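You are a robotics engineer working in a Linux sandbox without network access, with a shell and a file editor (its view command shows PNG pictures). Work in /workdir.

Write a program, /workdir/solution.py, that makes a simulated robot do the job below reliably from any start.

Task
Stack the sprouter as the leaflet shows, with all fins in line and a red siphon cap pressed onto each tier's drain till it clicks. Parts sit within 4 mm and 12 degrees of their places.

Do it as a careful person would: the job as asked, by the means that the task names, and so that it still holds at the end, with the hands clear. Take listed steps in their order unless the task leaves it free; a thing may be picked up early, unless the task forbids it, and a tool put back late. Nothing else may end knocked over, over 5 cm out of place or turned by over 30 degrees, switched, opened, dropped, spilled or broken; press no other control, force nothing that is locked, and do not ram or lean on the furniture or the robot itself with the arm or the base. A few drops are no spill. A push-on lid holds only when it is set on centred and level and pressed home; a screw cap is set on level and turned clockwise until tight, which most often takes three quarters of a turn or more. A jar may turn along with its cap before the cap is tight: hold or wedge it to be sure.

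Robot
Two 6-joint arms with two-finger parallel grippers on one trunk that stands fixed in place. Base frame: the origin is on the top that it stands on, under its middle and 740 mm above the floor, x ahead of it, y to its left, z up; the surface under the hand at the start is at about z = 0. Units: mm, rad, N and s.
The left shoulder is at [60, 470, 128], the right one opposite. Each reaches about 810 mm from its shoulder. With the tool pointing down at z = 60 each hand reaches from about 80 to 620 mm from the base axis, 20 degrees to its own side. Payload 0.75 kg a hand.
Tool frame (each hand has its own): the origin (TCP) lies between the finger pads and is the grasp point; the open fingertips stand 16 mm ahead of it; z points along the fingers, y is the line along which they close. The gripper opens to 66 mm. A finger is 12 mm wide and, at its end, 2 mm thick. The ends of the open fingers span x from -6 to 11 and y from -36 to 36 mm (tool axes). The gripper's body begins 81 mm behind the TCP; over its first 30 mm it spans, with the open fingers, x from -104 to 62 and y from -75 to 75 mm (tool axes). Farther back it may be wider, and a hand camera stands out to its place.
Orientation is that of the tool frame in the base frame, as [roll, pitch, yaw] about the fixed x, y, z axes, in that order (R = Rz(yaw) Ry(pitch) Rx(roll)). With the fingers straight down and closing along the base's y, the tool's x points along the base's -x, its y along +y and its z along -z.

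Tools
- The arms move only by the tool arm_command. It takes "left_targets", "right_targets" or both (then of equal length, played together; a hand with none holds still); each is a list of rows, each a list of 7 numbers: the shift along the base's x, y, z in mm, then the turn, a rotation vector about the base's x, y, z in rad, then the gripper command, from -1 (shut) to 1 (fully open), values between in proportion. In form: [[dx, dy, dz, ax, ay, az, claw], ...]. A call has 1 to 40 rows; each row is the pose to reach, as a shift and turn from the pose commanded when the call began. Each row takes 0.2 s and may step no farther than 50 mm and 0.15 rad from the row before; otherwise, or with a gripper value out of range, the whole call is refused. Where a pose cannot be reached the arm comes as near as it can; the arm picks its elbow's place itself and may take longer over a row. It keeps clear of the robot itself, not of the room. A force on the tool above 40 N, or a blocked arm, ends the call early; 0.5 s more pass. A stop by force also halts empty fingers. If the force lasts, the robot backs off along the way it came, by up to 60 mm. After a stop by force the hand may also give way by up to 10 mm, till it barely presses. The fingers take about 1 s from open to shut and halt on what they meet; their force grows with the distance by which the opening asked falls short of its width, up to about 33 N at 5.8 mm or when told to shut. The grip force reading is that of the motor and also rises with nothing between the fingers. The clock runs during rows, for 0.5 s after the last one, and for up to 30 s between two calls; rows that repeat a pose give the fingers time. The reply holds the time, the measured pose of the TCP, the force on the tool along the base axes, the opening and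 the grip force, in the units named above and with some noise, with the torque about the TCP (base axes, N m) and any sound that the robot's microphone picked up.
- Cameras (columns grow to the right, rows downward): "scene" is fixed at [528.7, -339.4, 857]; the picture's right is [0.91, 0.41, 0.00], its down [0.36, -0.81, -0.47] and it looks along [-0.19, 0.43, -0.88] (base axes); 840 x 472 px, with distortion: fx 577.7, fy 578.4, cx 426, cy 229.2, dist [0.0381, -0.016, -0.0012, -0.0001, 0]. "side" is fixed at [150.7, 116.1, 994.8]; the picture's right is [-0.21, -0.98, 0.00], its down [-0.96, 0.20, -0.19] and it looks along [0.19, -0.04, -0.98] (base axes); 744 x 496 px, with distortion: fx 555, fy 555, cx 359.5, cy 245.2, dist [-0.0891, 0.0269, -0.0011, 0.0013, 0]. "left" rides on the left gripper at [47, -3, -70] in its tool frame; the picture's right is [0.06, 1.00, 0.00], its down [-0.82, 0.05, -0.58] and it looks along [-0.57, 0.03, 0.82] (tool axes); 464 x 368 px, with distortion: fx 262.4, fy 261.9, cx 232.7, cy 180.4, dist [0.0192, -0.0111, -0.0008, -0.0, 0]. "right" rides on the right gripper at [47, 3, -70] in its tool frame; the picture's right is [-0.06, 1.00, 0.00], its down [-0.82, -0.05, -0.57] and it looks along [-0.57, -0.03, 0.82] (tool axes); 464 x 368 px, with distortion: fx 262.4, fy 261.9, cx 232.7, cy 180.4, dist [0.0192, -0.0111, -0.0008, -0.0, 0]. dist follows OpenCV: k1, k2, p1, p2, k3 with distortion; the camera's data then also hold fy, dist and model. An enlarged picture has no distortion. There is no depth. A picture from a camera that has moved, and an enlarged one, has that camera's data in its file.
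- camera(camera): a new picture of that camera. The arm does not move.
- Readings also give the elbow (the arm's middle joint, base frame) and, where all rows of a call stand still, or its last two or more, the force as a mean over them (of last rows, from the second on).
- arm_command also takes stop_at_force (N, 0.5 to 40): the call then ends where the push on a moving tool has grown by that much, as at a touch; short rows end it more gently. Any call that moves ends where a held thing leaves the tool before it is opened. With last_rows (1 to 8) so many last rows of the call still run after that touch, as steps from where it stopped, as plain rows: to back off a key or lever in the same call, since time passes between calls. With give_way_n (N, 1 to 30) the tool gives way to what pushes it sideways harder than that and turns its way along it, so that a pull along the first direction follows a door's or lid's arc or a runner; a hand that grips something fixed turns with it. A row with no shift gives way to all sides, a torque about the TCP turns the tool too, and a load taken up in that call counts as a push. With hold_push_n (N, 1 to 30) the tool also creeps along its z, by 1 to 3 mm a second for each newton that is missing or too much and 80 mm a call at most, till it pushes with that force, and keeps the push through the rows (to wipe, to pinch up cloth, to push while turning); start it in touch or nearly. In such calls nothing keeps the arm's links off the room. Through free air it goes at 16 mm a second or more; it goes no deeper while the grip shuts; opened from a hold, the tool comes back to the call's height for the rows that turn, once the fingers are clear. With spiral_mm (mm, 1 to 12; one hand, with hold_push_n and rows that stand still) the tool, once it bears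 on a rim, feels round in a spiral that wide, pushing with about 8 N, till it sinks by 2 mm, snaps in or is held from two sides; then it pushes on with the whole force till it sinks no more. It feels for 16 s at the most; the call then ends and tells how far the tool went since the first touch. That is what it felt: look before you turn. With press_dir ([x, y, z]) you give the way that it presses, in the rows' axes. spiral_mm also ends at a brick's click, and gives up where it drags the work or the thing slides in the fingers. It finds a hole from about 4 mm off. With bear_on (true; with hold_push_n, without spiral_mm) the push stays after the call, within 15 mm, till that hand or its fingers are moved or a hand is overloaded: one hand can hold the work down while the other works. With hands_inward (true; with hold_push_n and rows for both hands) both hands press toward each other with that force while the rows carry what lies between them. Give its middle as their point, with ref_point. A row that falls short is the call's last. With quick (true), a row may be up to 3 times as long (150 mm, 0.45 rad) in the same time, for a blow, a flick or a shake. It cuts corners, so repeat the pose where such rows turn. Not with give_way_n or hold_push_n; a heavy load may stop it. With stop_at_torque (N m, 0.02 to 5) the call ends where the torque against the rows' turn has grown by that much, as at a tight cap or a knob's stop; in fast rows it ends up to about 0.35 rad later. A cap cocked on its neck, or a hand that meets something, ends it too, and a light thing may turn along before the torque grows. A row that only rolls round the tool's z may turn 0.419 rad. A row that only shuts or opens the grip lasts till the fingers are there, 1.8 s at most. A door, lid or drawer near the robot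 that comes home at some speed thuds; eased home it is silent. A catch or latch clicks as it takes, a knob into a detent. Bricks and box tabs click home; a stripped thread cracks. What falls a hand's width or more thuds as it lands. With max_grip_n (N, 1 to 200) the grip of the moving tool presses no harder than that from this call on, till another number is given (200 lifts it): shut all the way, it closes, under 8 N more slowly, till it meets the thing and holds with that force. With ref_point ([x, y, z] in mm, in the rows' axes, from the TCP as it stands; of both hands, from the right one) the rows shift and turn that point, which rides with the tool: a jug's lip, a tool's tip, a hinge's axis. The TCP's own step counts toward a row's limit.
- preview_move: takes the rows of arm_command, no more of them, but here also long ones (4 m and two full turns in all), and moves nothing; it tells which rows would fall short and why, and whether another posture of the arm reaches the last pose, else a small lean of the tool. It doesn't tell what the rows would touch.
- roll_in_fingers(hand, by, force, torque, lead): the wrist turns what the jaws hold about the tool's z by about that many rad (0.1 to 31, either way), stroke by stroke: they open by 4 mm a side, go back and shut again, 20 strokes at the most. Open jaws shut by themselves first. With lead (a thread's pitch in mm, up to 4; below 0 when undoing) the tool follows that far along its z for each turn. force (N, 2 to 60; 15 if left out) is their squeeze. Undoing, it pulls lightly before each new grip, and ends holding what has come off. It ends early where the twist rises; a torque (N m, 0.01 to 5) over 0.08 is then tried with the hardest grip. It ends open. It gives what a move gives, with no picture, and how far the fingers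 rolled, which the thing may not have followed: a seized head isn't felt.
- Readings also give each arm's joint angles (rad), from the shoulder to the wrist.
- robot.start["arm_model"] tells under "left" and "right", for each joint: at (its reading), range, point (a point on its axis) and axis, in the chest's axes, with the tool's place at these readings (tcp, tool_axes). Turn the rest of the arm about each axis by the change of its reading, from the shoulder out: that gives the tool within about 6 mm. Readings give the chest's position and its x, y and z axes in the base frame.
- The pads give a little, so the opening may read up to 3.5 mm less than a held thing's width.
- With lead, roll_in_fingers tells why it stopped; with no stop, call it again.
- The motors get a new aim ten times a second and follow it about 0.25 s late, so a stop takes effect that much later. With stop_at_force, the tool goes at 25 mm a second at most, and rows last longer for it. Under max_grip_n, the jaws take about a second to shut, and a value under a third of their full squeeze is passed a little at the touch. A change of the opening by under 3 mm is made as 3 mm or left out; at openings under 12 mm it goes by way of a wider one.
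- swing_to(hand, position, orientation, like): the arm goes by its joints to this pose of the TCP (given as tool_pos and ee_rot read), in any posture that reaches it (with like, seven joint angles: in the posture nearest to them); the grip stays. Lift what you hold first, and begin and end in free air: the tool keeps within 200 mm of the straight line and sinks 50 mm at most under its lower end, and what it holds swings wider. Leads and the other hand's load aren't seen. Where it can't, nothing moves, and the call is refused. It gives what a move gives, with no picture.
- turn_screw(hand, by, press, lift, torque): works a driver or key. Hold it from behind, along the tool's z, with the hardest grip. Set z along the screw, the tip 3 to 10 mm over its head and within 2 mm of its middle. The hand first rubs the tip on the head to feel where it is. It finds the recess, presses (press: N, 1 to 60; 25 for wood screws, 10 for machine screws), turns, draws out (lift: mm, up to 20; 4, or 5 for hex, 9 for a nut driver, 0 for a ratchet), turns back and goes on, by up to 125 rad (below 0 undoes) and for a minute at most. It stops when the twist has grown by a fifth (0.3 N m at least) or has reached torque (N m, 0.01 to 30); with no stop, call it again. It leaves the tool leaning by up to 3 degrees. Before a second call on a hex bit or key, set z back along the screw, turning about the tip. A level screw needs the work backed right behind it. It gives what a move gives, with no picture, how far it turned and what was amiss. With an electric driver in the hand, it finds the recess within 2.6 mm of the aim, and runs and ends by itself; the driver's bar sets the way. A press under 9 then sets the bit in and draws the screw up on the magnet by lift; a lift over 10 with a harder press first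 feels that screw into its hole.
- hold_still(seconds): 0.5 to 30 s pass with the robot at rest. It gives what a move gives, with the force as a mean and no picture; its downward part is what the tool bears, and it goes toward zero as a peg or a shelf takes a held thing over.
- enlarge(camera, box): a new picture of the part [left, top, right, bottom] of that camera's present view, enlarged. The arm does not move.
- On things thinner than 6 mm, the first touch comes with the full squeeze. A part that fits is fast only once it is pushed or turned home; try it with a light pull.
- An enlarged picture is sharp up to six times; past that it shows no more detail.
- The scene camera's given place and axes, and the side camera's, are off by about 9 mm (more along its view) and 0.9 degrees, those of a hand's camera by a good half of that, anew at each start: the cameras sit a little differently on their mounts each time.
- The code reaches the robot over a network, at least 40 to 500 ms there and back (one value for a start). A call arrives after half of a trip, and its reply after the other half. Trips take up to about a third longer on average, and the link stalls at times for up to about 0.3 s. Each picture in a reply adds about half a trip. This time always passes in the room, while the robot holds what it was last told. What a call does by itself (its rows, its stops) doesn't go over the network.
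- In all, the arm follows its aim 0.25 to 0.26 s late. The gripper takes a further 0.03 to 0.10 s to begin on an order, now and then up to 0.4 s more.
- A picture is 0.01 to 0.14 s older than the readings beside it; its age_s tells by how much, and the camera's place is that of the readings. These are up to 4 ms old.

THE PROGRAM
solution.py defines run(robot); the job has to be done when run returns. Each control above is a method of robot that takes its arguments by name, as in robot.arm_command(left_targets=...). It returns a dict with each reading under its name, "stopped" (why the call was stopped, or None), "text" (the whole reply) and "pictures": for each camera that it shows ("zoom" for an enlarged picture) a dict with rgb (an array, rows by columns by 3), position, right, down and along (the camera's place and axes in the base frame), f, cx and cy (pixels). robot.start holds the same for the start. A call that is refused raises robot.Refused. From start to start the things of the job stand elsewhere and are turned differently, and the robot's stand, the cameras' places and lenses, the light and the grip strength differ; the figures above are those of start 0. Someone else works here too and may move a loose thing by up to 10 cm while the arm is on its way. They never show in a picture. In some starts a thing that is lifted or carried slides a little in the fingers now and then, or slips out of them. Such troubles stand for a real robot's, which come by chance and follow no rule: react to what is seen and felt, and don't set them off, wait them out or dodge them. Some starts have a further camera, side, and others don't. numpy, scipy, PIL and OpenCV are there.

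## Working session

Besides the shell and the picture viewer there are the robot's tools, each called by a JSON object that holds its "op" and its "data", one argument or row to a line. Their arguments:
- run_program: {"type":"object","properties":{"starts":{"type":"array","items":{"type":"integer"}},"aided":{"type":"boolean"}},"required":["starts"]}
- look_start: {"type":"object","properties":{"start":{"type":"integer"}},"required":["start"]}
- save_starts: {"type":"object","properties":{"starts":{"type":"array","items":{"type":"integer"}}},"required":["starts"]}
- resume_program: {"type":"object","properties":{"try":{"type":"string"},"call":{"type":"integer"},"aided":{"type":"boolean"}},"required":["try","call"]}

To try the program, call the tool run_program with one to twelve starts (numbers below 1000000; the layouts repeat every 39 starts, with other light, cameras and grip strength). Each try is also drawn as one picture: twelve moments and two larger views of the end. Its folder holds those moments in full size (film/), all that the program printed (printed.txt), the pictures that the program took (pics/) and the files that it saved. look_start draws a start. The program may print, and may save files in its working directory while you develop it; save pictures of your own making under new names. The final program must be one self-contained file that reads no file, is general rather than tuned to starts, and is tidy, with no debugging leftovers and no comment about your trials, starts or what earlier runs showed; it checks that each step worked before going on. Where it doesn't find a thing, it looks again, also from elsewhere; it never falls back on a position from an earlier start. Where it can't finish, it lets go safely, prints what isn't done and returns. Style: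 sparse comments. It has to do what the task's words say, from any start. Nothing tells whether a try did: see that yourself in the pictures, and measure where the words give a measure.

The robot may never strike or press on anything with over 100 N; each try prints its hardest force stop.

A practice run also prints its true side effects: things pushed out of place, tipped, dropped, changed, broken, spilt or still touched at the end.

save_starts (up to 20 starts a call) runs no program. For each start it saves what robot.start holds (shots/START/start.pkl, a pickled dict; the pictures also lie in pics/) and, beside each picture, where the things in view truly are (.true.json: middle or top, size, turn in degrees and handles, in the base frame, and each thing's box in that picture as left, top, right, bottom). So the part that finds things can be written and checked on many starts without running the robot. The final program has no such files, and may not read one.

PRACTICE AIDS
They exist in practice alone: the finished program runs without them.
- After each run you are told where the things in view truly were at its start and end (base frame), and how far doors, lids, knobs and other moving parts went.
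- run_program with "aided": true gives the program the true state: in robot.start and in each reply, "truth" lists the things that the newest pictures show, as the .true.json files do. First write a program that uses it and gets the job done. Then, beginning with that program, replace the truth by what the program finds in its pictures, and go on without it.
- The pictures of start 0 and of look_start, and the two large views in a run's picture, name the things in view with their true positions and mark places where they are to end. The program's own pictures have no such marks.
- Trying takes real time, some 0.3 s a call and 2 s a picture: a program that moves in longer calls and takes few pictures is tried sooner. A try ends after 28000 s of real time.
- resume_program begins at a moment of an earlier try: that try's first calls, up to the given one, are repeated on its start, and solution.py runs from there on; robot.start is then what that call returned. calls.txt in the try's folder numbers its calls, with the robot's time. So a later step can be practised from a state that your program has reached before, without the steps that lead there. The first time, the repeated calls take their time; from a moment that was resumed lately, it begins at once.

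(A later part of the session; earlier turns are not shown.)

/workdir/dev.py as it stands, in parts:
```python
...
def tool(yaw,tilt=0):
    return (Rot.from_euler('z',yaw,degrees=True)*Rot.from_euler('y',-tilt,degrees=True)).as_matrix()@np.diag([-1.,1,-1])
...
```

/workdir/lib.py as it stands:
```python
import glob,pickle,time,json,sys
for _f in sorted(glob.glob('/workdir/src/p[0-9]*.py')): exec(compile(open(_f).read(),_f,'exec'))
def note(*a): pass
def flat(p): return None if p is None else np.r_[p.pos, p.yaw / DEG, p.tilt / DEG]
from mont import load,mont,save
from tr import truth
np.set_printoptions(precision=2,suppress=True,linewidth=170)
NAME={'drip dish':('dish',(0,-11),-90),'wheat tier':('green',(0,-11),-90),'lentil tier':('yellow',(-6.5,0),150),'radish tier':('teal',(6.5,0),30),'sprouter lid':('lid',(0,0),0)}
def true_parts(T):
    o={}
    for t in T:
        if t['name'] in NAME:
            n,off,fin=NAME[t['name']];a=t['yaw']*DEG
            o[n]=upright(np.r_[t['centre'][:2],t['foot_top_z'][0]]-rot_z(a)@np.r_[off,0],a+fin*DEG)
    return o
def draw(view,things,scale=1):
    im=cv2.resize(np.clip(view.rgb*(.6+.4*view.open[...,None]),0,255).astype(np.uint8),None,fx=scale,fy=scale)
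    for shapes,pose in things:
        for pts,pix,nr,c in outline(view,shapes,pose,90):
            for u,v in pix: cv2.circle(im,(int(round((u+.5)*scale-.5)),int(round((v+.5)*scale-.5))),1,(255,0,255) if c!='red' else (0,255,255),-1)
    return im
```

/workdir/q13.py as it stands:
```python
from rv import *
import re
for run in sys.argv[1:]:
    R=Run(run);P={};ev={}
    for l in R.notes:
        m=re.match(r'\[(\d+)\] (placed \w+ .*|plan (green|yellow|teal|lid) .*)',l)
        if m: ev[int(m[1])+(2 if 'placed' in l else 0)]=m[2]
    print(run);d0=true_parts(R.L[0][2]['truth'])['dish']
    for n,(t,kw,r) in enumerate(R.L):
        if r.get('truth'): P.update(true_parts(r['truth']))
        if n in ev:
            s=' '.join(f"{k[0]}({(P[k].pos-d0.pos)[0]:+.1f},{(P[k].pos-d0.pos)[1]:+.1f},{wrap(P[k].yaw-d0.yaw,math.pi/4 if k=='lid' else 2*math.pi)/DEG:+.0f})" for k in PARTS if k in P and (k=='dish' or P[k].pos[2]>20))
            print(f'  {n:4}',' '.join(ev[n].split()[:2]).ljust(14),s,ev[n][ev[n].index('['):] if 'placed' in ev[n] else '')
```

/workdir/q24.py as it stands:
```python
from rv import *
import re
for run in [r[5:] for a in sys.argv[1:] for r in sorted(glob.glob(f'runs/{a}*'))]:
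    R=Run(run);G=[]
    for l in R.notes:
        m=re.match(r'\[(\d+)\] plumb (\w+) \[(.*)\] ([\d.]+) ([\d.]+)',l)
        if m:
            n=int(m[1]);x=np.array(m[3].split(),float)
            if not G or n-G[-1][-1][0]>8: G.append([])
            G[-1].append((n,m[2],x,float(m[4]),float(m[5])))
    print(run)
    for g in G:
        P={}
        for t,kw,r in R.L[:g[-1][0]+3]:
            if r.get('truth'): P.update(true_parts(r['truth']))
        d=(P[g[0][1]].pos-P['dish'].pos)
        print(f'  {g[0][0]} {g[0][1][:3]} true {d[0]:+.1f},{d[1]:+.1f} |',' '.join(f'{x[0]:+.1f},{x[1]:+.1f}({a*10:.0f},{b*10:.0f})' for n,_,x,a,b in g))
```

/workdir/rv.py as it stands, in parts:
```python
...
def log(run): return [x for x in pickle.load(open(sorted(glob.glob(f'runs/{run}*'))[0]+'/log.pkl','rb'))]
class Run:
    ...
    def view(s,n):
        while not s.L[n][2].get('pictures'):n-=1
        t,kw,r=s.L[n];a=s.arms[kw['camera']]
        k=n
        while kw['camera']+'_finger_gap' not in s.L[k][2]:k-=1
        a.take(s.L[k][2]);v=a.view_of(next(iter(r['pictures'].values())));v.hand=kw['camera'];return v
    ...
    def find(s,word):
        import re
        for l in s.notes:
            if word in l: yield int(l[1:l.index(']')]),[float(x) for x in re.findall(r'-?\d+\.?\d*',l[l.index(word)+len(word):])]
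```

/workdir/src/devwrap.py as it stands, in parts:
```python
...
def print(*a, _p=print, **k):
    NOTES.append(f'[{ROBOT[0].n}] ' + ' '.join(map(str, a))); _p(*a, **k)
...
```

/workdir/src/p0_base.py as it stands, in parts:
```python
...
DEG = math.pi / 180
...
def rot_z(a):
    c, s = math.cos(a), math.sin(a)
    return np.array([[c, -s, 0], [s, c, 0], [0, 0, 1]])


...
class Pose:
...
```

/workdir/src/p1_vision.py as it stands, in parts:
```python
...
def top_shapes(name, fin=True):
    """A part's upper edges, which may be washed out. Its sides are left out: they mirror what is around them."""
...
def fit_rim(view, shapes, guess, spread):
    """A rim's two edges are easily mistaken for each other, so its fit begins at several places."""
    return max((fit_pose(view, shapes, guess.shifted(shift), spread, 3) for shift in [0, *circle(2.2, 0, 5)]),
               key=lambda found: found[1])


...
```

{"op": "run_program", "data": {
  "starts": [58,61,62,63,64,65,68,69,71,72],
  "aided": true
}}

```text
start 58: the program ran to its end; ended at 1068 s after 754 calls; force stops 0; side effects: none; picture: runs/022_start58/film.png
truly, at the start (base frame, mm): drip dish middle [264.0, 111.0, 20.0], turned -101.0 degrees; wheat tier middle [260.0, -93.0, 21.0], turned -74.0 degrees; lentil tier middle [468.0, 268.0, 21.0], turned -43.0 degrees; radish tier middle [216.0, 278.0, 21.0], turned 5.0 degrees; sprouter lid middle [449.0, -15.0, 17.0], turned -93.0 degrees; siphon cap middle [485.0, -159.0, 9.0], turned -179.0 degrees; siphon cap middle [398.0, -132.0, 9.0], turned -62.0 degrees; siphon cap middle [423.0, 441.0, 9.0], turned -123.0 degrees; pineapple cube middle [319.0, -255.0, 25.0], turned -89.0 degrees; carrot stub middle [382.0, -254.0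, 19.0], turned -89.0 degrees; apple wedge middle [253.0, -252.0, 18.0], turned -68.0 degrees; cucumber round middle [445.0, -252.0, 24.0], turned -69.0 degrees; pineapple cube middle [318.0, -326.0, 25.0], turned -66.0 degrees; carrot stub middle [381.0, -325.0, 19.0], turned -111.0 degrees; kale floret middle [510.0, -252.0, 23.0], turned -85.0 degrees; shallow foil pan middle [382.0, -325.0, 11.0], turned -90.0 degrees
truly, at the end (base frame, mm): drip dish middle [264.0, 110.0, 20.0], turned -100.0 degrees; wheat tier middle [265.0, 111.0, 54.0], turned -101.0 degrees; lentil tier middle [271.0, 108.0, 89.0], turned 19.0 degrees; radish tier middle [272.0, 114.0, 124.0], turned 139.0 degrees; sprouter lid middle [277.0, 108.0, 155.0], turned -101.0 degrees; siphon cap middle [267.0, 139.0, 88.0], turned 77.0 degrees; siphon cap middle [256.0, 86.0, 123.0], turned -64.0 degrees; siphon cap middle [306.0, 103.0, 53.0], turned -130.0 degrees; apple wedge middle [256.0, -397.0, 18.0], turned -109.0 degrees; pineapple cube middle [316.0, -395.0, 25.0], turned -105.0 degrees; apple wedge middle [253.0, -326.0, 18.0], turned -108.0 degrees; pineapple cube middle [318.0, -326.0, 25.0], turned -66.0 degrees; carrot stub middle [382.0, -395.0, 19.0], turned -70.0 degrees; week box middle [324.0, -650.0, 30.0], turned -90.0 degrees; carrot stub middle [381.0, -325.0, 19.0], turned -111.0 degrees; cucumber round middle [445.0, -397.0, 24.0], turned -70.0 degrees
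Trying again: the cap 1 has moved.
The sprouter is stacked and all three caps are on.
calls 754

start 61: the program ran to its end; ended at 1158 s after 790 calls; force stops 0; side effects: none; picture: runs/022_start61/film.png
truly, at the start (base frame, mm): drip dish middle [289.0, 139.0, 20.0], turned -86.0 degrees; wheat tier middle [213.0, -82.0, 21.0], turned -113.0 degrees; lentil tier middle [475.0, 194.0, 21.0], turned -40.0 degrees; radish tier middle [223.0, 320.0, 21.0], turned 62.0 degrees; sprouter lid middle [452.0, 7.0, 17.0], turned -88.0 degrees; siphon cap middle [554.0, -159.0, 9.0], turned 8.0 degrees; siphon cap middle [367.0, -118.0, 9.0], turned 175.0 degrees; siphon cap middle [556.0, 379.0, 9.0], turned -100.0 degrees; pineapple cube middle [319.0, -255.0, 25.0], turned -89.0 degrees; carrot stub middle [381.0, -254.0, 19.0], turned -89.0 degrees; cucumber round middle [445.0, -252.0, 24.0], turned -69.0 degrees; apple wedge middle [253.0, -252.0, 18.0], turned -68.0 degrees; kale floret middle [510.0, -253.0, 23.0], turned -85.0 degrees; pineapple cube middle [318.0, -326.0, 25.0], turned -66.0 degrees; carrot stub middle [381.0, -325.0, 19.0], turned -111.0 degrees; shallow foil pan middle [382.0, -325.0, 11.0], turned -90.0 degrees
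truly, at the end (base frame, mm): drip dish middle [288.0, 140.0, 20.0], turned -87.0 degrees; wheat tier middle [288.0, 141.0, 54.0], turned -87.0 degrees; lentil tier middle [293.0, 138.0, 89.0], turned 32.0 degrees; radish tier middle [293.0, 143.0, 124.0], turned 153.0 degrees; sprouter lid middle [299.0, 140.0, 155.0], turned -87.0 degrees; siphon cap middle [285.0, 113.0, 123.0], turned 16.0 degrees; siphon cap middle [330.0, 143.0, 53.0], turned -5.0 degrees; siphon cap middle [282.0, 168.0, 88.0], turned 62.0 degrees; apple wedge middle [255.0, -397.0, 18.0], turned -109.0 degrees; pineapple cube middle [316.0, -395.0, 25.0], turned -105.0 degrees; apple wedge middle [253.0, -326.0, 18.0], turned -108.0 degrees; pineapple cube middle [318.0, -326.0, 25.0], turned -66.0 degrees; carrot stub middle [382.0, -395.0, 19.0], turned -70.0 degrees; week box middle [324.0, -650.0, 30.0], turned -90.0 degrees; carrot stub middle [381.0, -325.0, 19.0], turned -111.0 degrees; cucumber round middle [445.0, -397.0, 24.0], turned -70.0 degrees
Trying again: the green has moved.
Trying again: the cap 1 has moved.
Trying again: the cap 2 has moved.
The sprouter is stacked and all three caps are on.
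calls 790

start 62: the program ran to its end; ended at 1212 s after 711 calls; force stops 0; side effects: none; picture: runs/022_start62/film.png
truly, at the start (base frame, mm): drip dish middle [274.0, 106.0, 20.0], turned -97.0 degrees; wheat tier middle [244.0, -80.0, 21.0], turned -157.0 degrees; lentil tier middle [450.0, 370.0, 21.0], turned 117.0 degrees; radish tier middle [239.0, 325.0, 21.0], turned -177.0 degrees; sprouter lid middle [439.0, 2.0, 17.0], turned -90.0 degrees; siphon cap middle [351.0, 235.0, 9.0], turned 175.0 degrees; siphon cap middle [406.0, 124.0, 9.0], turned 83.0 degrees; siphon cap middle [154.0, 197.0, 9.0], turned 46.0 degrees; carrot stub middle [382.0, -395.0, 19.0], turned -70.0 degrees; cucumber round middle [445.0, -397.0, 24.0], turned -70.0 degrees; kale floret middle [510.0, -398.0, 23.0], turned -108.0 degrees; carrot stub middle [381.0, -325.0, 19.0], turned -111.0 degrees; cucumber round middle [446.0, -324.0, 24.0], turned -103.0 degrees; pineapple cube middle [318.0, -326.0, 25.0], turned -66.0 degrees; shallow foil pan middle [382.0, -325.0, 11.0], turned -90.0 degrees; kale floret middle [510.0, -324.0, 23.0], turned -91.0 degrees
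truly, at the end (base frame, mm): drip dish middle [274.0, 106.0, 20.0], turned -97.0 degrees; wheat tier middle [274.0, 106.0, 54.0], turned -98.0 degrees; lentil tier middle [280.0, 102.0, 89.0], turned 21.0 degrees; radish tier middle [281.0, 110.0, 124.0], turned 141.0 degrees; sprouter lid middle [286.0, 106.0, 155.0], turned -97.0 degrees; siphon cap middle [316.0, 101.0, 53.0], turned -28.0 degrees; siphon cap middle [266.0, 81.0, 123.0], turned 12.0 degrees; siphon cap middle [275.0, 133.0, 88.0], turned 7.0 degrees; apple wedge middle [255.0, -397.0, 18.0], turned -109.0 degrees; pineapple cube middle [316.0, -395.0, 25.0], turned -105.0 degrees; apple wedge middle [253.0, -326.0, 18.0], turned -108.0 degrees; pineapple cube middle [318.0, -326.0, 25.0], turned -66.0 degrees; carrot stub middle [382.0, -395.0, 19.0], turned -70.0 degrees; week box middle [324.0, -650.0, 30.0], turned -90.0 degrees; carrot stub middle [381.0, -325.0, 19.0], turned -111.0 degrees; cucumber round middle [445.0, -397.0, 24.0], turned -70.0 degrees
The sprouter is stacked and all three caps are on.
calls 711

start 63: the program ran to its end; ended at 1182 s after 745 calls; force stops 0; side effects: none; picture: runs/022_start63/film.png
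truly, at the start (base frame, mm): drip dish middle [276.0, 99.0, 20.0], turned -54.0 degrees; wheat tier middle [250.0, -96.0, 21.0], turned -177.0 degrees; lentil tier middle [475.0, 194.0, 21.0], turned -40.0 degrees; radish tier middle [255.0, 348.0, 21.0], turned 163.0 degrees; sprouter lid middle [479.0, -20.0, 17.0], turned -84.0 degrees; siphon cap middle [378.0, -54.0, 9.0], turned -26.0 degrees; siphon cap middle [480.0, -141.0, 9.0], turned 133.0 degrees; siphon cap middle [315.0, 229.0, 9.0], turned 66.0 degrees; pineapple cube middle [319.0, -255.0, 25.0], turned -89.0 degrees; carrot stub middle [381.0, -254.0, 19.0], turned -89.0 degrees; apple wedge middle [253.0, -252.0, 18.0], turned -68.0 degrees; cucumber round middle [445.0, -252.0, 24.0], turned -69.0 degrees; kale floret middle [510.0, -253.0, 23.0], turned -85.0 degrees; pineapple cube middle [318.0, -326.0, 25.0], turned -66.0 degrees; carrot stub middle [381.0, -325.0, 19.0], turned -111.0 degrees; shallow foil pan middle [382.0, -325.0, 11.0], turned -90.0 degrees
truly, at the end (base frame, mm): drip dish middle [276.0, 99.0, 20.0], turned -54.0 degrees; wheat tier middle [275.0, 100.0, 54.0], turned -55.0 degrees; lentil tier middle [282.0, 100.0, 89.0], turned 64.0 degrees; radish tier middle [278.0, 106.0, 124.0], turned -174.0 degrees; sprouter lid middle [285.0, 107.0, 155.0], turned -99.0 degrees; siphon cap middle [287.0, 76.0, 123.0], turned -98.0 degrees; siphon cap middle [256.0, 119.0, 88.0], turned -7.0 degrees; siphon cap middle [310.0, 125.0, 53.0], turned 112.0 degrees; apple wedge middle [255.0, -397.0, 18.0], turned -109.0 degrees; pineapple cube middle [316.0, -395.0, 25.0], turned -105.0 degrees; apple wedge middle [253.0, -326.0, 18.0], turned -108.0 degrees; pineapple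 cube middle [318.0, -326.0, 25.0], turned -66.0 degrees; carrot stub middle [382.0, -395.0, 19.0], turned -70.0 degrees; week box middle [324.0, -650.0, 30.0], turned -90.0 degrees; carrot stub middle [381.0, -325.0, 19.0], turned -111.0 degrees; cucumber round middle [445.0, -397.0, 24.0], turned -70.0 degrees
Trying again: the cap 2 is not in the fingers.
The sprouter is stacked and all three caps are on.
calls 745

start 64: the program ran to its end; ended at 1057 s after 752 calls; force stops 0; side effects: none; picture: runs/022_start64/film.png
truly, at the start (base frame, mm): drip dish middle [294.0, 95.0, 20.0], turned -86.0 degrees; wheat tier middle [249.0, -93.0, 21.0], turned -77.0 degrees; lentil tier middle [475.0, 194.0, 21.0], turned -40.0 degrees; radish tier middle [308.0, 325.0, 21.0], turned 140.0 degrees; sprouter lid middle [470.0, -15.0, 17.0], turned -104.0 degrees; siphon cap middle [550.0, -172.0, 9.0], turned 140.0 degrees; siphon cap middle [480.0, -156.0, 9.0], turned -68.0 degrees; siphon cap middle [454.0, 349.0, 9.0], turned 125.0 degrees; pineapple cube middle [319.0, -255.0, 25.0], turned -89.0 degrees; carrot stub middle [381.0, -254.0, 19.0], turned -89.0 degrees; apple wedge middle [253.0, -252.0, 18.0], turned -68.0 degrees; cucumber round middle [445.0, -252.0, 24.0], turned -69.0 degrees; pineapple cube middle [318.0, -326.0, 25.0], turned -66.0 degrees; carrot stub middle [381.0, -325.0, 19.0], turned -111.0 degrees; apple wedge middle [253.0, -326.0, 18.0], turned -108.0 degrees; kale floret middle [510.0, -253.0, 23.0], turned -85.0 degrees
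truly, at the end (base frame, mm): drip dish middle [294.0, 95.0, 20.0], turned -86.0 degrees; wheat tier middle [294.0, 96.0, 54.0], turned -87.0 degrees; lentil tier middle [300.0, 92.0, 89.0], turned 35.0 degrees; radish tier middle [301.0, 99.0, 124.0], turned 153.0 degrees; sprouter lid middle [307.0, 96.0, 155.0], turned -131.0 degrees; siphon cap middle [293.0, 69.0, 123.0], turned 41.0 degrees; siphon cap middle [288.0, 121.0, 88.0], turned -39.0 degrees; siphon cap middle [336.0, 98.0, 53.0], turned -136.0 degrees; apple wedge middle [255.0, -397.0, 18.0], turned -109.0 degrees; pineapple cube middle [316.0, -395.0, 25.0], turned -105.0 degrees; apple wedge middle [253.0, -326.0, 18.0], turned -108.0 degrees; pineapple cube middle [318.0, -326.0, 25.0], turned -66.0 degrees; carrot stub middle [382.0, -395.0, 19.0], turned -70.0 degrees; week box middle [324.0, -650.0, 30.0], turned -90.0 degrees; carrot stub middle [381.0, -325.0, 19.0], turned -111.0 degrees; cucumber round middle [445.0, -397.0, 24.0], turned -70.0 degrees
The sprouter is stacked and all three caps are on.
calls 752

start 65: the program ran to its end; ended at 982 s after 664 calls; force stops 0; side effects: none; picture: runs/022_start65/film.png
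truly, at the start (base frame, mm): drip dish middle [257.0, 84.0, 20.0], turned -96.0 degrees; wheat tier middle [274.0, -93.0, 21.0], turned -167.0 degrees; lentil tier middle [475.0, 194.0, 21.0], turned -40.0 degrees; radish tier middle [163.0, 257.0, 21.0], turned -17.0 degrees; sprouter lid middle [466.0, 11.0, 17.0], turned -85.0 degrees; siphon cap middle [516.0, -89.0, 9.0], turned 76.0 degrees; siphon cap middle [515.0, -170.0, 9.0], turned -107.0 degrees; siphon cap middle [434.0, 333.0, 9.0], turned -106.0 degrees; pineapple cube middle [319.0, -255.0, 25.0], turned -89.0 degrees; carrot stub middle [381.0, -254.0, 19.0], turned -89.0 degrees; apple wedge middle [253.0, -252.0, 18.0], turned -68.0 degrees; cucumber round middle [445.0, -252.0, 24.0], turned -69.0 degrees; pineapple cube middle [318.0, -326.0, 25.0], turned -66.0 degrees; carrot stub middle [381.0, -325.0, 19.0], turned -111.0 degrees; apple wedge middle [253.0, -326.0, 18.0], turned -108.0 degrees; shallow foil pan middle [382.0, -325.0, 11.0], turned -90.0 degrees
truly, at the end (base frame, mm): drip dish middle [257.0, 84.0, 20.0], turned -96.0 degrees; wheat tier middle [256.0, 83.0, 54.0], turned -95.0 degrees; lentil tier middle [261.0, 79.0, 89.0], turned 26.0 degrees; radish tier middle [262.0, 86.0, 124.0], turned 145.0 degrees; sprouter lid middle [266.0, 83.0, 155.0], turned -94.0 degrees; siphon cap middle [249.0, 56.0, 123.0], turned -63.0 degrees; siphon cap middle [254.0, 109.0, 88.0], turned 9.0 degrees; siphon cap middle [298.0, 79.0, 53.0], turned -49.0 degrees; apple wedge middle [255.0, -397.0, 18.0], turned -109.0 degrees; pineapple cube middle [316.0, -395.0, 25.0], turned -105.0 degrees; apple wedge middle [253.0, -326.0, 18.0], turned -108.0 degrees; pineapple cube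 middle [318.0, -326.0, 25.0], turned -66.0 degrees; carrot stub middle [382.0, -395.0, 19.0], turned -70.0 degrees; week box middle [324.0, -650.0, 30.0], turned -90.0 degrees; carrot stub middle [381.0, -325.0, 19.0], turned -111.0 degrees; cucumber round middle [445.0, -397.0, 24.0], turned -70.0 degrees
The sprouter is stacked and all three caps are on.
calls 664

start 68: the program ran to its end; ended at 1101 s after 638 calls; force stops 0; side effects: none; picture: runs/022_start68/film.png
truly, at the start (base frame, mm): drip dish middle [258.0, 114.0, 20.0], turned -94.0 degrees; wheat tier middle [299.0, -86.0, 21.0], turned 110.0 degrees; lentil tier middle [463.0, 256.0, 21.0], turned -57.0 degrees; radish tier middle [144.0, 316.0, 21.0], turned 36.0 degrees; sprouter lid middle [490.0, -9.0, 17.0], turned -93.0 degrees; siphon cap middle [433.0, -108.0, 9.0], turned 107.0 degrees; siphon cap middle [422.0, -155.0, 9.0], turned 7.0 degrees; siphon cap middle [325.0, 337.0, 9.0], turned 56.0 degrees; carrot stub middle [382.0, -395.0, 19.0], turned -70.0 degrees; cucumber round middle [445.0, -397.0, 24.0], turned -70.0 degrees; pineapple cube middle [316.0, -395.0, 25.0], turned -105.0 degrees; kale floret middle [510.0, -398.0, 23.0], turned -108.0 degrees; carrot stub middle [381.0, -325.0, 19.0], turned -111.0 degrees; cucumber round middle [446.0, -324.0, 24.0], turned -103.0 degrees; apple wedge middle [255.0, -397.0, 18.0], turned -109.0 degrees; shallow foil pan middle [382.0, -325.0, 11.0], turned -90.0 degrees
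truly, at the end (base frame, mm): drip dish middle [258.0, 114.0, 20.0], turned -94.0 degrees; wheat tier middle [258.0, 115.0, 54.0], turned -94.0 degrees; lentil tier middle [264.0, 111.0, 89.0], turned 26.0 degrees; radish tier middle [264.0, 116.0, 124.0], turned 146.0 degrees; sprouter lid middle [270.0, 113.0, 155.0], turned -94.0 degrees; siphon cap middle [252.0, 87.0, 123.0], turned -61.0 degrees; siphon cap middle [256.0, 141.0, 88.0], turned -2.0 degrees; siphon cap middle [300.0, 112.0, 53.0], turned -72.0 degrees; apple wedge middle [255.0, -397.0, 18.0], turned -109.0 degrees; pineapple cube middle [316.0, -395.0, 25.0], turned -105.0 degrees; pineapple cube middle [318.0, -326.0, 25.0], turned -66.0 degrees; apple wedge middle [253.0, -326.0, 18.0], turned -108.0 degrees; carrot stub middle [382.0, -395.0, 19.0], turned -70.0 degrees; week box middle [324.0, -650.0, 30.0], turned -90.0 degrees; carrot stub middle [381.0, -325.0, 19.0], turned -111.0 degrees; cucumber round middle [445.0, -397.0, 24.0], turned -70.0 degrees
The sprouter is stacked and all three caps are on.
calls 638

start 69: the program ran to its end; ended at 950 s after 661 calls; force stops 0; side effects: none; picture: runs/022_start69/film.png
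truly, at the start (base frame, mm): drip dish middle [287.0, 155.0, 20.0], turned -78.0 degrees; wheat tier middle [196.0, -41.0, 21.0], turned 67.0 degrees; lentil tier middle [475.0, 244.0, 21.0], turned -40.0 degrees; radish tier middle [295.0, 386.0, 21.0], turned 90.0 degrees; sprouter lid middle [469.0, 37.0, 17.0], turned -88.0 degrees; siphon cap middle [532.0, -99.0, 9.0], turned -27.0 degrees; siphon cap middle [339.0, 5.0, 9.0], turned 121.0 degrees; siphon cap middle [399.0, 387.0, 9.0], turned -91.0 degrees; pineapple cube middle [319.0, -205.0, 25.0], turned -89.0 degrees; carrot stub middle [382.0, -204.0, 19.0], turned -89.0 degrees; cucumber round middle [445.0, -202.0, 24.0], turned -69.0 degrees; apple wedge middle [253.0, -202.0, 18.0], turned -68.0 degrees; kale floret middle [510.0, -202.0, 23.0], turned -85.0 degrees; carrot stub middle [381.0, -275.0, 19.0], turned -111.0 degrees; pineapple cube middle [318.0, -276.0, 25.0], turned -66.0 degrees; shallow foil pan middle [382.0, -275.0, 11.0], turned -90.0 degrees
truly, at the end (base frame, mm): drip dish middle [287.0, 155.0, 20.0], turned -79.0 degrees; wheat tier middle [287.0, 154.0, 54.0], turned -78.0 degrees; lentil tier middle [292.0, 151.0, 89.0], turned 42.0 degrees; radish tier middle [291.0, 158.0, 124.0], turned 162.0 degrees; sprouter lid middle [298.0, 157.0, 155.0], turned -78.0 degrees; siphon cap middle [288.0, 127.0, 123.0], turned -2.0 degrees; siphon cap middle [328.0, 162.0, 53.0], turned 54.0 degrees; siphon cap middle [276.0, 179.0, 88.0], turned 27.0 degrees; apple wedge middle [256.0, -347.0, 18.0], turned -109.0 degrees; week box middle [324.0, -600.0, 30.0], turned -90.0 degrees; pineapple cube middle [316.0, -345.0, 25.0], turned -105.0 degrees; carrot stub middle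 [382.0, -345.0, 19.0], turned -70.0 degrees; apple wedge middle [253.0, -276.0, 18.0], turned -108.0 degrees; pineapple cube middle [318.0, -276.0, 25.0], turned -66.0 degrees; cucumber round middle [445.0, -347.0, 24.0], turned -70.0 degrees; carrot stub middle [381.0, -275.0, 19.0], turned -111.0 degrees
The sprouter is stacked and all three caps are on.
calls 661

start 71: the program ran to its end; ended at 1253 s after 708 calls; force stops 0; side effects: none; picture: runs/022_start71/film.png
truly, at the start (base frame, mm): drip dish middle [244.0, 88.0, 20.0], turned 29.0 degrees; wheat tier middle [266.0, -93.0, 21.0], turned -87.0 degrees; lentil tier middle [474.0, 225.0, 21.0], turned -38.0 degrees; radish tier middle [241.0, 291.0, 21.0], turned -149.0 degrees; sprouter lid middle [452.0, 17.0, 17.0], turned -91.0 degrees; siphon cap middle [513.0, -157.0, 9.0], turned -173.0 degrees; siphon cap middle [426.0, -86.0, 9.0], turned -153.0 degrees; siphon cap middle [440.0, 397.0, 9.0], turned 63.0 degrees; pineapple cube middle [319.0, -255.0, 25.0], turned -89.0 degrees; carrot stub middle [382.0, -254.0, 19.0], turned -89.0 degrees; apple wedge middle [253.0, -252.0, 18.0], turned -68.0 degrees; cucumber round middle [445.0, -252.0, 24.0], turned -69.0 degrees; kale floret middle [510.0, -252.0, 23.0], turned -85.0 degrees; pineapple cube middle [318.0, -326.0, 25.0], turned -66.0 degrees; carrot stub middle [381.0, -325.0, 19.0], turned -111.0 degrees; shallow foil pan middle [382.0, -325.0, 11.0], turned -90.0 degrees
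truly, at the end (base frame, mm): drip dish middle [244.0, 88.0, 20.0], turned 29.0 degrees; wheat tier middle [243.0, 89.0, 54.0], turned 27.0 degrees; lentil tier middle [243.0, 95.0, 89.0], turned 148.0 degrees; radish tier middle [238.0, 92.0, 124.0], turned -92.0 degrees; sprouter lid middle [237.0, 99.0, 155.0], turned -108.0 degrees; siphon cap middle [221.0, 72.0, 88.0], turned -85.0 degrees; siphon cap middle [269.0, 98.0, 123.0], turned -74.0 degrees; apple wedge middle [256.0, -397.0, 18.0], turned -109.0 degrees; pineapple cube middle [316.0, -395.0, 25.0], turned -105.0 degrees; apple wedge middle [253.0, -326.0, 18.0], turned -108.0 degrees; pineapple cube middle [318.0, -326.0, 25.0], turned -66.0 degrees; carrot stub middle [382.0, -395.0, 19.0], turned -70.0 degrees; week box middle [324.0, -650.0, 30.0], turned -90.0 degrees; carrot stub middle [381.0, -325.0, 19.0], turned -111.0 degrees; cucumber round middle [445.0, -397.0, 24.0], turned -70.0 degrees; shallow foil pan middle [382.0, -325.0, 11.0], turned -90.0 degrees
The sprouter is stacked and all three caps are on.
calls 708

start 72: the program ran to its end; ended at 1307 s after 780 calls; force stops 0; side effects: none; picture: runs/022_start72/film.png
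truly, at the start (base frame, mm): drip dish middle [234.0, 112.0, 20.0], turned 93.0 degrees; wheat tier middle [241.0, -86.0, 21.0], turned 127.0 degrees; lentil tier middle [460.0, 216.0, 21.0], turned -32.0 degrees; radish tier middle [181.0, 311.0, 21.0], turned 68.0 degrees; sprouter lid middle [454.0, 25.0, 17.0], turned -108.0 degrees; siphon cap middle [520.0, -148.0, 9.0], turned 90.0 degrees; siphon cap middle [494.0, -100.0, 9.0], turned -4.0 degrees; siphon cap middle [436.0, 440.0, 9.0], turned -63.0 degrees; pineapple cube middle [319.0, -255.0, 25.0], turned -89.0 degrees; carrot stub middle [382.0, -254.0, 19.0], turned -89.0 degrees; apple wedge middle [253.0, -252.0, 18.0], turned -68.0 degrees; cucumber round middle [445.0, -252.0, 24.0], turned -69.0 degrees; kale floret middle [510.0, -252.0, 23.0], turned -85.0 degrees; pineapple cube middle [318.0, -326.0, 25.0], turned -66.0 degrees; carrot stub middle [381.0, -325.0, 19.0], turned -111.0 degrees; shallow foil pan middle [382.0, -325.0, 11.0], turned -90.0 degrees
truly, at the end (base frame, mm): drip dish middle [234.0, 113.0, 20.0], turned 93.0 degrees; wheat tier middle [235.0, 114.0, 54.0], turned 91.0 degrees; lentil tier middle [229.0, 117.0, 89.0], turned -148.0 degrees; radish tier middle [229.0, 111.0, 124.0], turned -28.0 degrees; sprouter lid middle [454.0, 25.0, 17.0], turned -108.0 degrees; siphon cap middle [520.0, -148.0, 9.0], turned 90.0 degrees; apple wedge middle [256.0, -397.0, 18.0], turned -109.0 degrees; pineapple cube middle [316.0, -395.0, 25.0], turned -105.0 degrees; apple wedge middle [253.0, -326.0, 18.0], turned -108.0 degrees; pineapple cube middle [318.0, -326.0, 25.0], turned -66.0 degrees; carrot stub middle [382.0, -395.0, 19.0], turned -70.0 degrees; week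 box middle [324.0, -650.0, 30.0], turned -90.0 degrees; carrot stub middle [381.0, -325.0, 19.0], turned -111.0 degrees; cucumber round middle [445.0, -397.0, 24.0], turned -70.0 degrees; shallow foil pan middle [382.0, -325.0, 11.0], turned -90.0 degrees; apple wedge middle [253.0, -252.0, 18.0], turned -68.0 degrees
Trying again: a cap was not where it had been.
Trying again: a cap was not where it had been.
Trying again: a cap was not where it had been.
Trying again: a cap was not where it had been.
Trying again: a cap was not where it had been.
Trying again: a cap was not where it had been.
Trying again: a cap was not where it had been.
Trying again: a cap was not where it had been.
Trying again: a cap was not where it had been.
Trying again: a cap was not where it had been.
Trying again: a cap was not where it had been.
Trying again: a cap was not where it had been.
Trying again: a cap was not where it had been.
Trying again: a cap was not where it had been.
Trying again: a cap was not where it had been.
Trying again: a cap was not where it had been.
Trying again: a cap was not where it had been.
Stopped, since a step keeps failing. Not done: cap teal, centre teal, stack lid, centre lid
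calls 780
```

```bash
cd /workdir && python3 sm.py 022 | grep -v -e 'no spot cap' -e 'was not where' | cut -c1-130 | head -40; grep -E 'cap spot|inspect cap|no spot| end ' runs/022_start72/notes.txt | grep -v ' end ' | cut -c1-90 | head -34
```

```text
022_start58 g(1.3,z0,-1°) y(3.1,z0,-1°) t(2.6,z0,-1°) l(2.2,z0,-1°) F23@669 snap 26,14,18 picks 14
      [99] lowered green 5.5 [ 0.9 -0.1  5.6 -0.6 -0.7  0.7]
      [483] lowered teal 6.64 [-0.4  0.8  6.9 -0.1 -0.1  0. ]
      [502] Trying again: the cap 1 has moved.
      [506] spot moved cap 1 [ 460.7 -154.2    9. ]
022_start61 g(1.0,z0,0°) y(1.0,z0,-1°) t(0.6,z0,-0°) l(0.6,z0,-0°) F21@743 snap 22,14,22 picks 14
      [67] Trying again: the green has moved.
      [220] Trying again: the cap 1 has moved.
      [642] Trying again: the cap 2 has moved.
022_start62 g(0.2,z0,-1°) y(1.2,z0,-2°) t(1.7,z0,-2°) l(1.7,z0,0°) F30@636 snap 26,18,30 picks 14
      [254] pushing 0.68 [ 0.5  0.3  0.9 -0.2 -0.   0.1]
022_start63 g(1.2,z0,-1°) y(0.4,z0,-2°) t(1.3,z0,0°) l(1.5,z0,0°) F25@232 snap 34,14,14 picks 15
      [112] Trying again: the cap 2 is not in the fingers.
      [116] spot moved cap 2 [233.3 232.    9. ]
      [253] pushing 0.04 [-0.6  0.7  0.2  0.1  0.  -0.2]
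022_start64 g(0.8,z0,-1°) y(0.4,z0,1°) t(1.8,z0,-1°) l(2.0,z0,0°) F30@453 snap 34,30,14 picks 14
      [446] pushing 0.28 [0.4 0.8 0.4 0.2 0.  0. ]
022_start65 g(1.3,z0,1°) y(1.5,z0,2°) t(0.8,z0,1°) l(1.9,z0,2°) F27@216 snap 30,26,26 picks 13
022_start68 g(1.0,z0,0°) y(1.1,z0,0°) t(1.0,z0,-0°) l(1.1,z0,0°) F23@397 snap 18,26,26 picks 13
022_start69 g(0.8,z0,1°) y(2.0,z0,1°) t(1.3,z0,1°) l(0.2,z0,1°) F29@366 snap 22,34,26 picks 13
022_start71 g(1.4,z0,-2°) y(1.4,z0,-1°) t(1.0,z0,-1°) l(2.2,z0,-2°) F28@229 snap 26,10,10 picks 14
      [247] moved lid [481.2  70.6   0.    0.    0. ]
022_start72 g(1.7,z0,-2°) y(1.2,z0,-1°) t(1.6,z0,-1°) l(247.0,z-138,-21°) F29@426 snap 18,34 picks 9
      [296] spot moved cap 2 [ 263.2 -308.1    9. ]
      [681] spot moved cap 14 [ 263.3 -308.4    9. ]
      [751] spot moved cap 18 [ 262.2 -307.5    9. ]
      [777] Stopped, since a step keeps failing. Not done: cap teal, centre teal, stack lid, centre lid
[50] cap spot [430.  439.7   9. ] 7
[50] cap spot [ 245.5 -240.     9. ] 4
[50] cap spot [ 488. -100.    9.] 3
[110] inspect cap 1 [431.2 441.    9. ] [ 1.   0.1 -0. ] 0.78
[141] inspect cap 1 [327.8 274.9   9. ] [ 0. -1. -0.] 0.73
[180] inspect cap 1 [351.6  98.6  12.5] [-0. -0.  1.] 0.87
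[293] no spot cap 2 [ 514.8 -147.1    9. ]
[298] no spot cap 2 None
[302] no spot cap 2 None
[307] inspect cap 3 [491.9 -97.7   9. ] [ 0.4  0.9 -0. ] 0.68
[340] inspect cap 3 [376.8 -74.    9. ] [-0.9  0.5  0. ] 0.77
[381] inspect cap 3 [175.8 -23.1  12.5] [-0.  0.  1.] 0.98
[497] cap spot [ 243.2 -244.     9. ] 1
[499] no spot cap 4 [ 512.4 -147.8    9. ]
[502] no spot cap 4 None
[505] inspect cap 4 [ 248.7 -238.8    9. ] [-1.   0.1  0. ] 0.12
[510] inspect cap 4 [ 245.9 -239.6    9. ] [ 1. -0.  0.] 0.27
[515] cap spot [ 243.8 -243.6    9. ] 1
[517] no spot cap 5 [ 514.5 -147.1    9. ]
[520] no spot cap 5 None
[523] inspect cap 5 [ 249.8 -238.     9. ] [-0.7  0.7 -0. ] 0.16
[528] inspect cap 5 [ 246.  -239.5    9. ] [ 1.  -0.1 -0. ] 0.27
[533] cap spot [ 243.7 -243.6    9. ] 1
[535] no spot cap 6 [ 514.7 -147.     9. ]
[538] no spot cap 6 None
[541] inspect cap 6 [ 249.8 -238.4    9. ] [ 0.7 -0.7 -0. ] 0.14
[546] inspect cap 6 [ 245.9 -239.5    9. ] [ 1. -0.  0.] 0.22
[551] cap spot [ 243.6 -243.8    9. ] 1
[553] no spot cap 7 [ 512.9 -147.6    9. ]
[556] no spot cap 7 None
[559] inspect cap 7 [ 248.7 -238.6    9. ] [-1.  0.  0.] 0.16
[564] inspect cap 7 [ 245.6 -239.2    9. ] [ 1. -0. -0.] 0.21
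[569] cap spot [ 243.6 -244.     9. ] 1
[571] no spot cap 8 [ 514.8 -147.1    9. ]
```

```bash
cd /workdir && python3 q24.py 022_start58 | cut -c1-100; python3 q13.py 022_start58 | cut -c1-140| tail -8; grep -E '^\[(6[3-9]|7[0-9]|2[12][0-9]|6[3-5][0-9])\]' runs/022_start61/notes.txt | grep -E 'confirm|inspect|Trying|plan' | cut -c1-110;  grep -E '^\[(10[5-9]|11.)\]' runs/022_start63/notes.txt | cut -c1-110; grep -E '^\[(49.|50.)\]' runs/022_start58/notes.txt | cut -c1-110
```

```text
022_start58
  229 gre true -0.0,+0.8 | +0.4,+0.5(10,10) +0.1,+0.5(10,10)
  430 yel true +0.3,-1.0 | -0.0,-0.8(8,10) -0.5,-1.1(8,10)
  653 tea true -0.9,+0.6 | -1.2,+0.5(7,10) -1.7,+0.4(8,10)
  715 lid true +2.2,+3.9 | +1.4,+3.6(9,7) +1.0,+3.1(9,9)
  746 lid true +2.2,-0.1 | +0.4,-0.7(9,9) +0.8,-0.2(9,8)
   106 placed green   d(+0.0,-0.8,+1) g(+0.0,+0.0,+0) [-0.3 -0.9 -0.8 -0.1  0.8]
   240 plan yellow    d(+0.0,-0.8,+1) g(+0.0,+0.0,+0) 
   285 placed yellow  d(+0.0,-0.8,+1) g(+0.0,+0.0,+0) y(+0.3,+0.2,+0) [-0.3 -0.5 -0.5 -0.2  1. ]
   441 plan teal      d(+0.0,-0.8,+1) g(+0.0,+0.0,+0) y(+0.3,-1.8,+0) 
   490 placed teal    d(+0.0,-0.8,+1) g(+0.0,+0.0,+0) y(+0.3,-0.8,+0) t(+0.2,-0.1,+1) [ 0.8 -0.9 -0.9  0.   0.4]
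   664 plan lid       d(+0.0,-0.8,+1) g(+0.0,+0.0,+0) y(+0.3,-0.8,+0) t(-0.9,-0.2,-0) 
   712 placed lid     d(+0.0,-0.8,+1) g(+1.0,+0.0,+0) y(+2.3,+1.2,+0) t(+2.1,+1.8,-0) l(+2.2,+3.1,+0) [ 2.4  3.7 -0.4  0.3  0.4]
   720 plan lid       d(+0.0,-0.8,+1) g(+1.0,+0.0,+0) y(+2.3,+1.2,+0) t(+2.1,+1.8,-0) l(+2.2,+3.1,+0) 
[67] confirm green [ 1.  -5.1 -0.7] 0.87
[67] Trying again: the green has moved.
[74] inspect green [226.4 -87.2  -0.1 158.1   0.3] 0.84 0.97
[78] inspect dish [ 301.6  135.3    0.2 -176.1    0.4] 0.86 0.97
[78] plan green left 0.21 [ 190.7  -36.    32.7 -142.   180. ] [ 301.4  135.3   33.  -176.2    0. ]
[214] inspect green [ 301.5  135.2   33.3 -176.6    0.3] 0.84 0.77
[215] plan cap 1 left 0.66 [172.9 -22.2  26.2 -36.7 180. ] [332.3 137.   53.    3.4   0. ]
[220] confirm cap 1 [ 0.2 -6.3 -0. ] 0.97
[220] Trying again: the cap 1 has moved.
[225] inspect cap 1 [175.3 -30.2  12.5] [ 0. -0.  1.] 0.98
[228] inspect green [ 301.3  135.4   33.1 -176.1    0.4] 0.8 0.92
[229] plan cap 1 left 0.68 [172.  -30.1  26.2  -1.6 180. ] [ 332.   137.5   53.  -176.     0. ]
[635] inspect teal [ 300.   139.   103.2 -176.1    0.3] 0.88 0.48
[636] plan cap 2 left 0.65 [ 175.9  -21.4   26.2 -121.6  180. ] [ 286.2  111.1  123.  -116.2    0. ]
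[642] confirm cap 2 [ 0.1 -5.6 -0. ] 0.94
[642] Trying again: the cap 2 has moved.
[647] inspect cap 2 [174.1 -29.7  12.5] [-0. -0.  1.] 0.95
[650] inspect teal [ 300.1  139.1  102.9 -176.4    0.3] 0.74 0.96
[651] plan cap 2 left 0.65 [ 176.8  -27.9   26.2 -146.2  180. ] [ 286.2  111.3  123.  -116.3    0. ]
[655] confirm cap 2 [ 0.2  0.1 -0. ] 0.97
[108] confirm cap 2 [-0.  -0.5 -0. ] 0.61
[111] gripped cap 2 0.0 [-1.7  1.1  0.2  0.2  0.2  0.2]
[112] Trying again: the cap 2 is not in the fingers.
[116] spot moved cap 2 [233.3 232.    9. ]
[490]    spy teal [276.3 110.8 103. ] true [270.0, 113.0, 124.0] 140.0 tilt 0 [103.0, 145.0] gap 66.0
[494] inspect cap 1 [ 400.3 -130.7    9. ] [ 1.   0.2 -0. ] 0.74
[494] plan cap 1 right 0.53 [ 397.1 -131.3   20.7   10.   180. ] [ 300. -100.    9.    0.   90.]
[502] confirm cap 1 [0. 0. 0.] 0.0
[502] Trying again: the cap 1 has moved.
[506] spot moved cap 1 [ 460.7 -154.2    9. ]
```

```bash
cd /workdir && grep -hE 'calibrated|tied' runs/022_start61/notes.txt runs/022_start63/notes.txt | cut -c1-150; cat > t12.py <<'E'
from rv import *
import re
for run in [r[5:] for r in sorted(glob.glob('runs/02[012]*'))]:
    A=log(run);R=Run(run);n=0;S=[]
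    for t,kw,r in A[1:]:
        if t!='mark': n+=1
        elif kw['tag']=='spy' and kw['held'] and kw['name']==sys.argv[1]: S.append((n-1,kw))
    name=sys.argv[1];PL=list(R.find('placed '+name));LO=list(R.find('lowered '+name))
    for m,pl in PL:
        n,kw=[s for s in S if s[0]<m][-1];v=R.view(n);g=v.tool@Pose(*kw['held'])
        p,f=fit_rim(v,top_shapes(name),g,[3,3,4,.06,.06,0])
        goal=[x for k,x in R.find('plan '+name) if k<m][-1];lo=[x for k,x in LO if k<m][-1]
        e=-rot_z(goal[-2]*DEG)@np.array(pl[:3]) if 0 else None
        I=[x for k,x in R.find('inspect '+name) if k<=m][-1];e=np.array(I[:2])-goal[-5:-3]
        print(run[4:],f'lean{180-goal[5]:.0f}','in-hand',p.pos-g.pos,f'tilt {p.tilt/DEG:.1f} fit {f:.2f}','low',np.array(lo[:3]),'placed err',e)
E
python3 t12.py lid | cut -c1-140
```

```text
[26] calibrated right 9 [ 2.3  0.6 -0.4 -1.7 -0.2  4.7] ['green', 'lid', 'dish', 'yellow', 'teal']
[48] calibrated left 9 [ 2.3 -0.5  0.1 -6.5  0.5 -5.2] ['teal', 'dish', 'yellow', 'green', 'lid']
[48] tied [-1.8  0.1] [-1.1  4.2 -1.6  1.5  1.7  3.   0.5 -0.5  0.1 11.2]
[26] calibrated right 9 [-0.  -0.2  0.2  0.8 -2.1  1. ] ['dish', 'green', 'lid', 'yellow', 'teal']
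[49] calibrated left 9 [ 0.7  0.2 -0.1  0.2  1.7  5.5] ['teal', 'dish', 'yellow', 'green', 'lid']
[49] tied [ 0.5 -0. ] [-0.1 -0.1 -0.4 -0.7  0.3 -0.4  0.2  0.8 -0.   0.4]
start12 lean28 in-hand [ 0.4  -0.39  1.03] tilt 1.1 fit 0.90 low [-0.49  0.4   0.2 ] placed err [1.1 0. ]
start20 lean28 in-hand [ 0.25 -2.4   1.3 ] tilt 1.8 fit 0.79 low [-1.25  0.2  -0.2 ] placed err [ 4.5 -1.1]
start21 lean28 in-hand [0.58 0.33 0.88] tilt 0.8 fit 0.87 low [-0.63 -0.8  -0.3 ] placed err [-1.4 -3. ]
start13 lean15 in-hand [ 0.59 -0.46  0.12] tilt 0.4 fit 0.94 low [0.03 0.2  1.4 ] placed err [1.3 0.9]
start16 lean28 in-hand [ 1.35 -0.63  0.77] tilt 1.5 fit 0.85 low [-0.82  0.1   0.6 ] placed err [0.2 0.9]
start17 lean28 in-hand [ 0.22  0.26 -0.19] tilt 1.1 fit 0.91 low [-0.4  0.3 -0.2] placed err [ 0.  -0.7]
start6 lean0 in-hand [-0.04 -0.03 -0.23] tilt 0.4 fit 0.94 low [ 0.03 -0.1  -0.5 ] placed err [-0.4  0.2]
start7 lean28 in-hand [0.01 0.06 1.21] tilt 0.8 fit 0.78 low [ 0.15  0.6  -0.1 ] placed err [0.1 0.9]
start9 lean28 in-hand [ 0.02 -0.02  0.42] tilt 1.0 fit 0.68 low [0.16 1.   0.1 ] placed err [0.2 0.8]
start58 lean15 in-hand [-0.11  0.3  -0.26] tilt 0.3 fit 0.84 low [-0.31 -0.   -0.4 ] placed err [3.  3.2]
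start61 lean15 in-hand [ 0.28 -0.26  0.17] tilt 0.8 fit 0.86 low [-0.19  0.3  -0.7 ] placed err [-0.3 -0.6]
start62 lean28 in-hand [0.19 0.3  0.94] tilt 0.8 fit 0.88 low [0.25 0.2  0.3 ] placed err [0.6 0.7]
start63 lean28 in-hand [ 0.43 -0.93  0.87] tilt 1.1 fit 0.83 low [0.03 0.5  0.9 ] placed err [0.6 0.1]
start64 lean28 in-hand [ 0.22 -1.23  0.22] tilt 1.5 fit 0.85 low [0.01 0.4  0.1 ] placed err [ 0.4 -1. ]
start65 lean15 in-hand [-0.25  0.67  0.63] tilt 0.2 fit 0.87 low [-0.58 -0.4   0.4 ] placed err [-0.8  1.2]
start68 lean28 in-hand [ 0.72 -0.65 -0.02] tilt 1.1 fit 0.85 low [-1.   0.6  0.6] placed err [0.5 0.6]
start69 lean15 in-hand [-0.66  0.43 -0.2 ] tilt 0.7 fit 0.87 low [-0.51  0.2  -0.4 ] placed err [-1.3  0.7]
start71 lean15 in-hand [ 0.32 -0.56  0.22] tilt 0.4 fit 0.97 low [ 0.01 -0.9  -0.1 ] placed err [-0.9  0.3]
```

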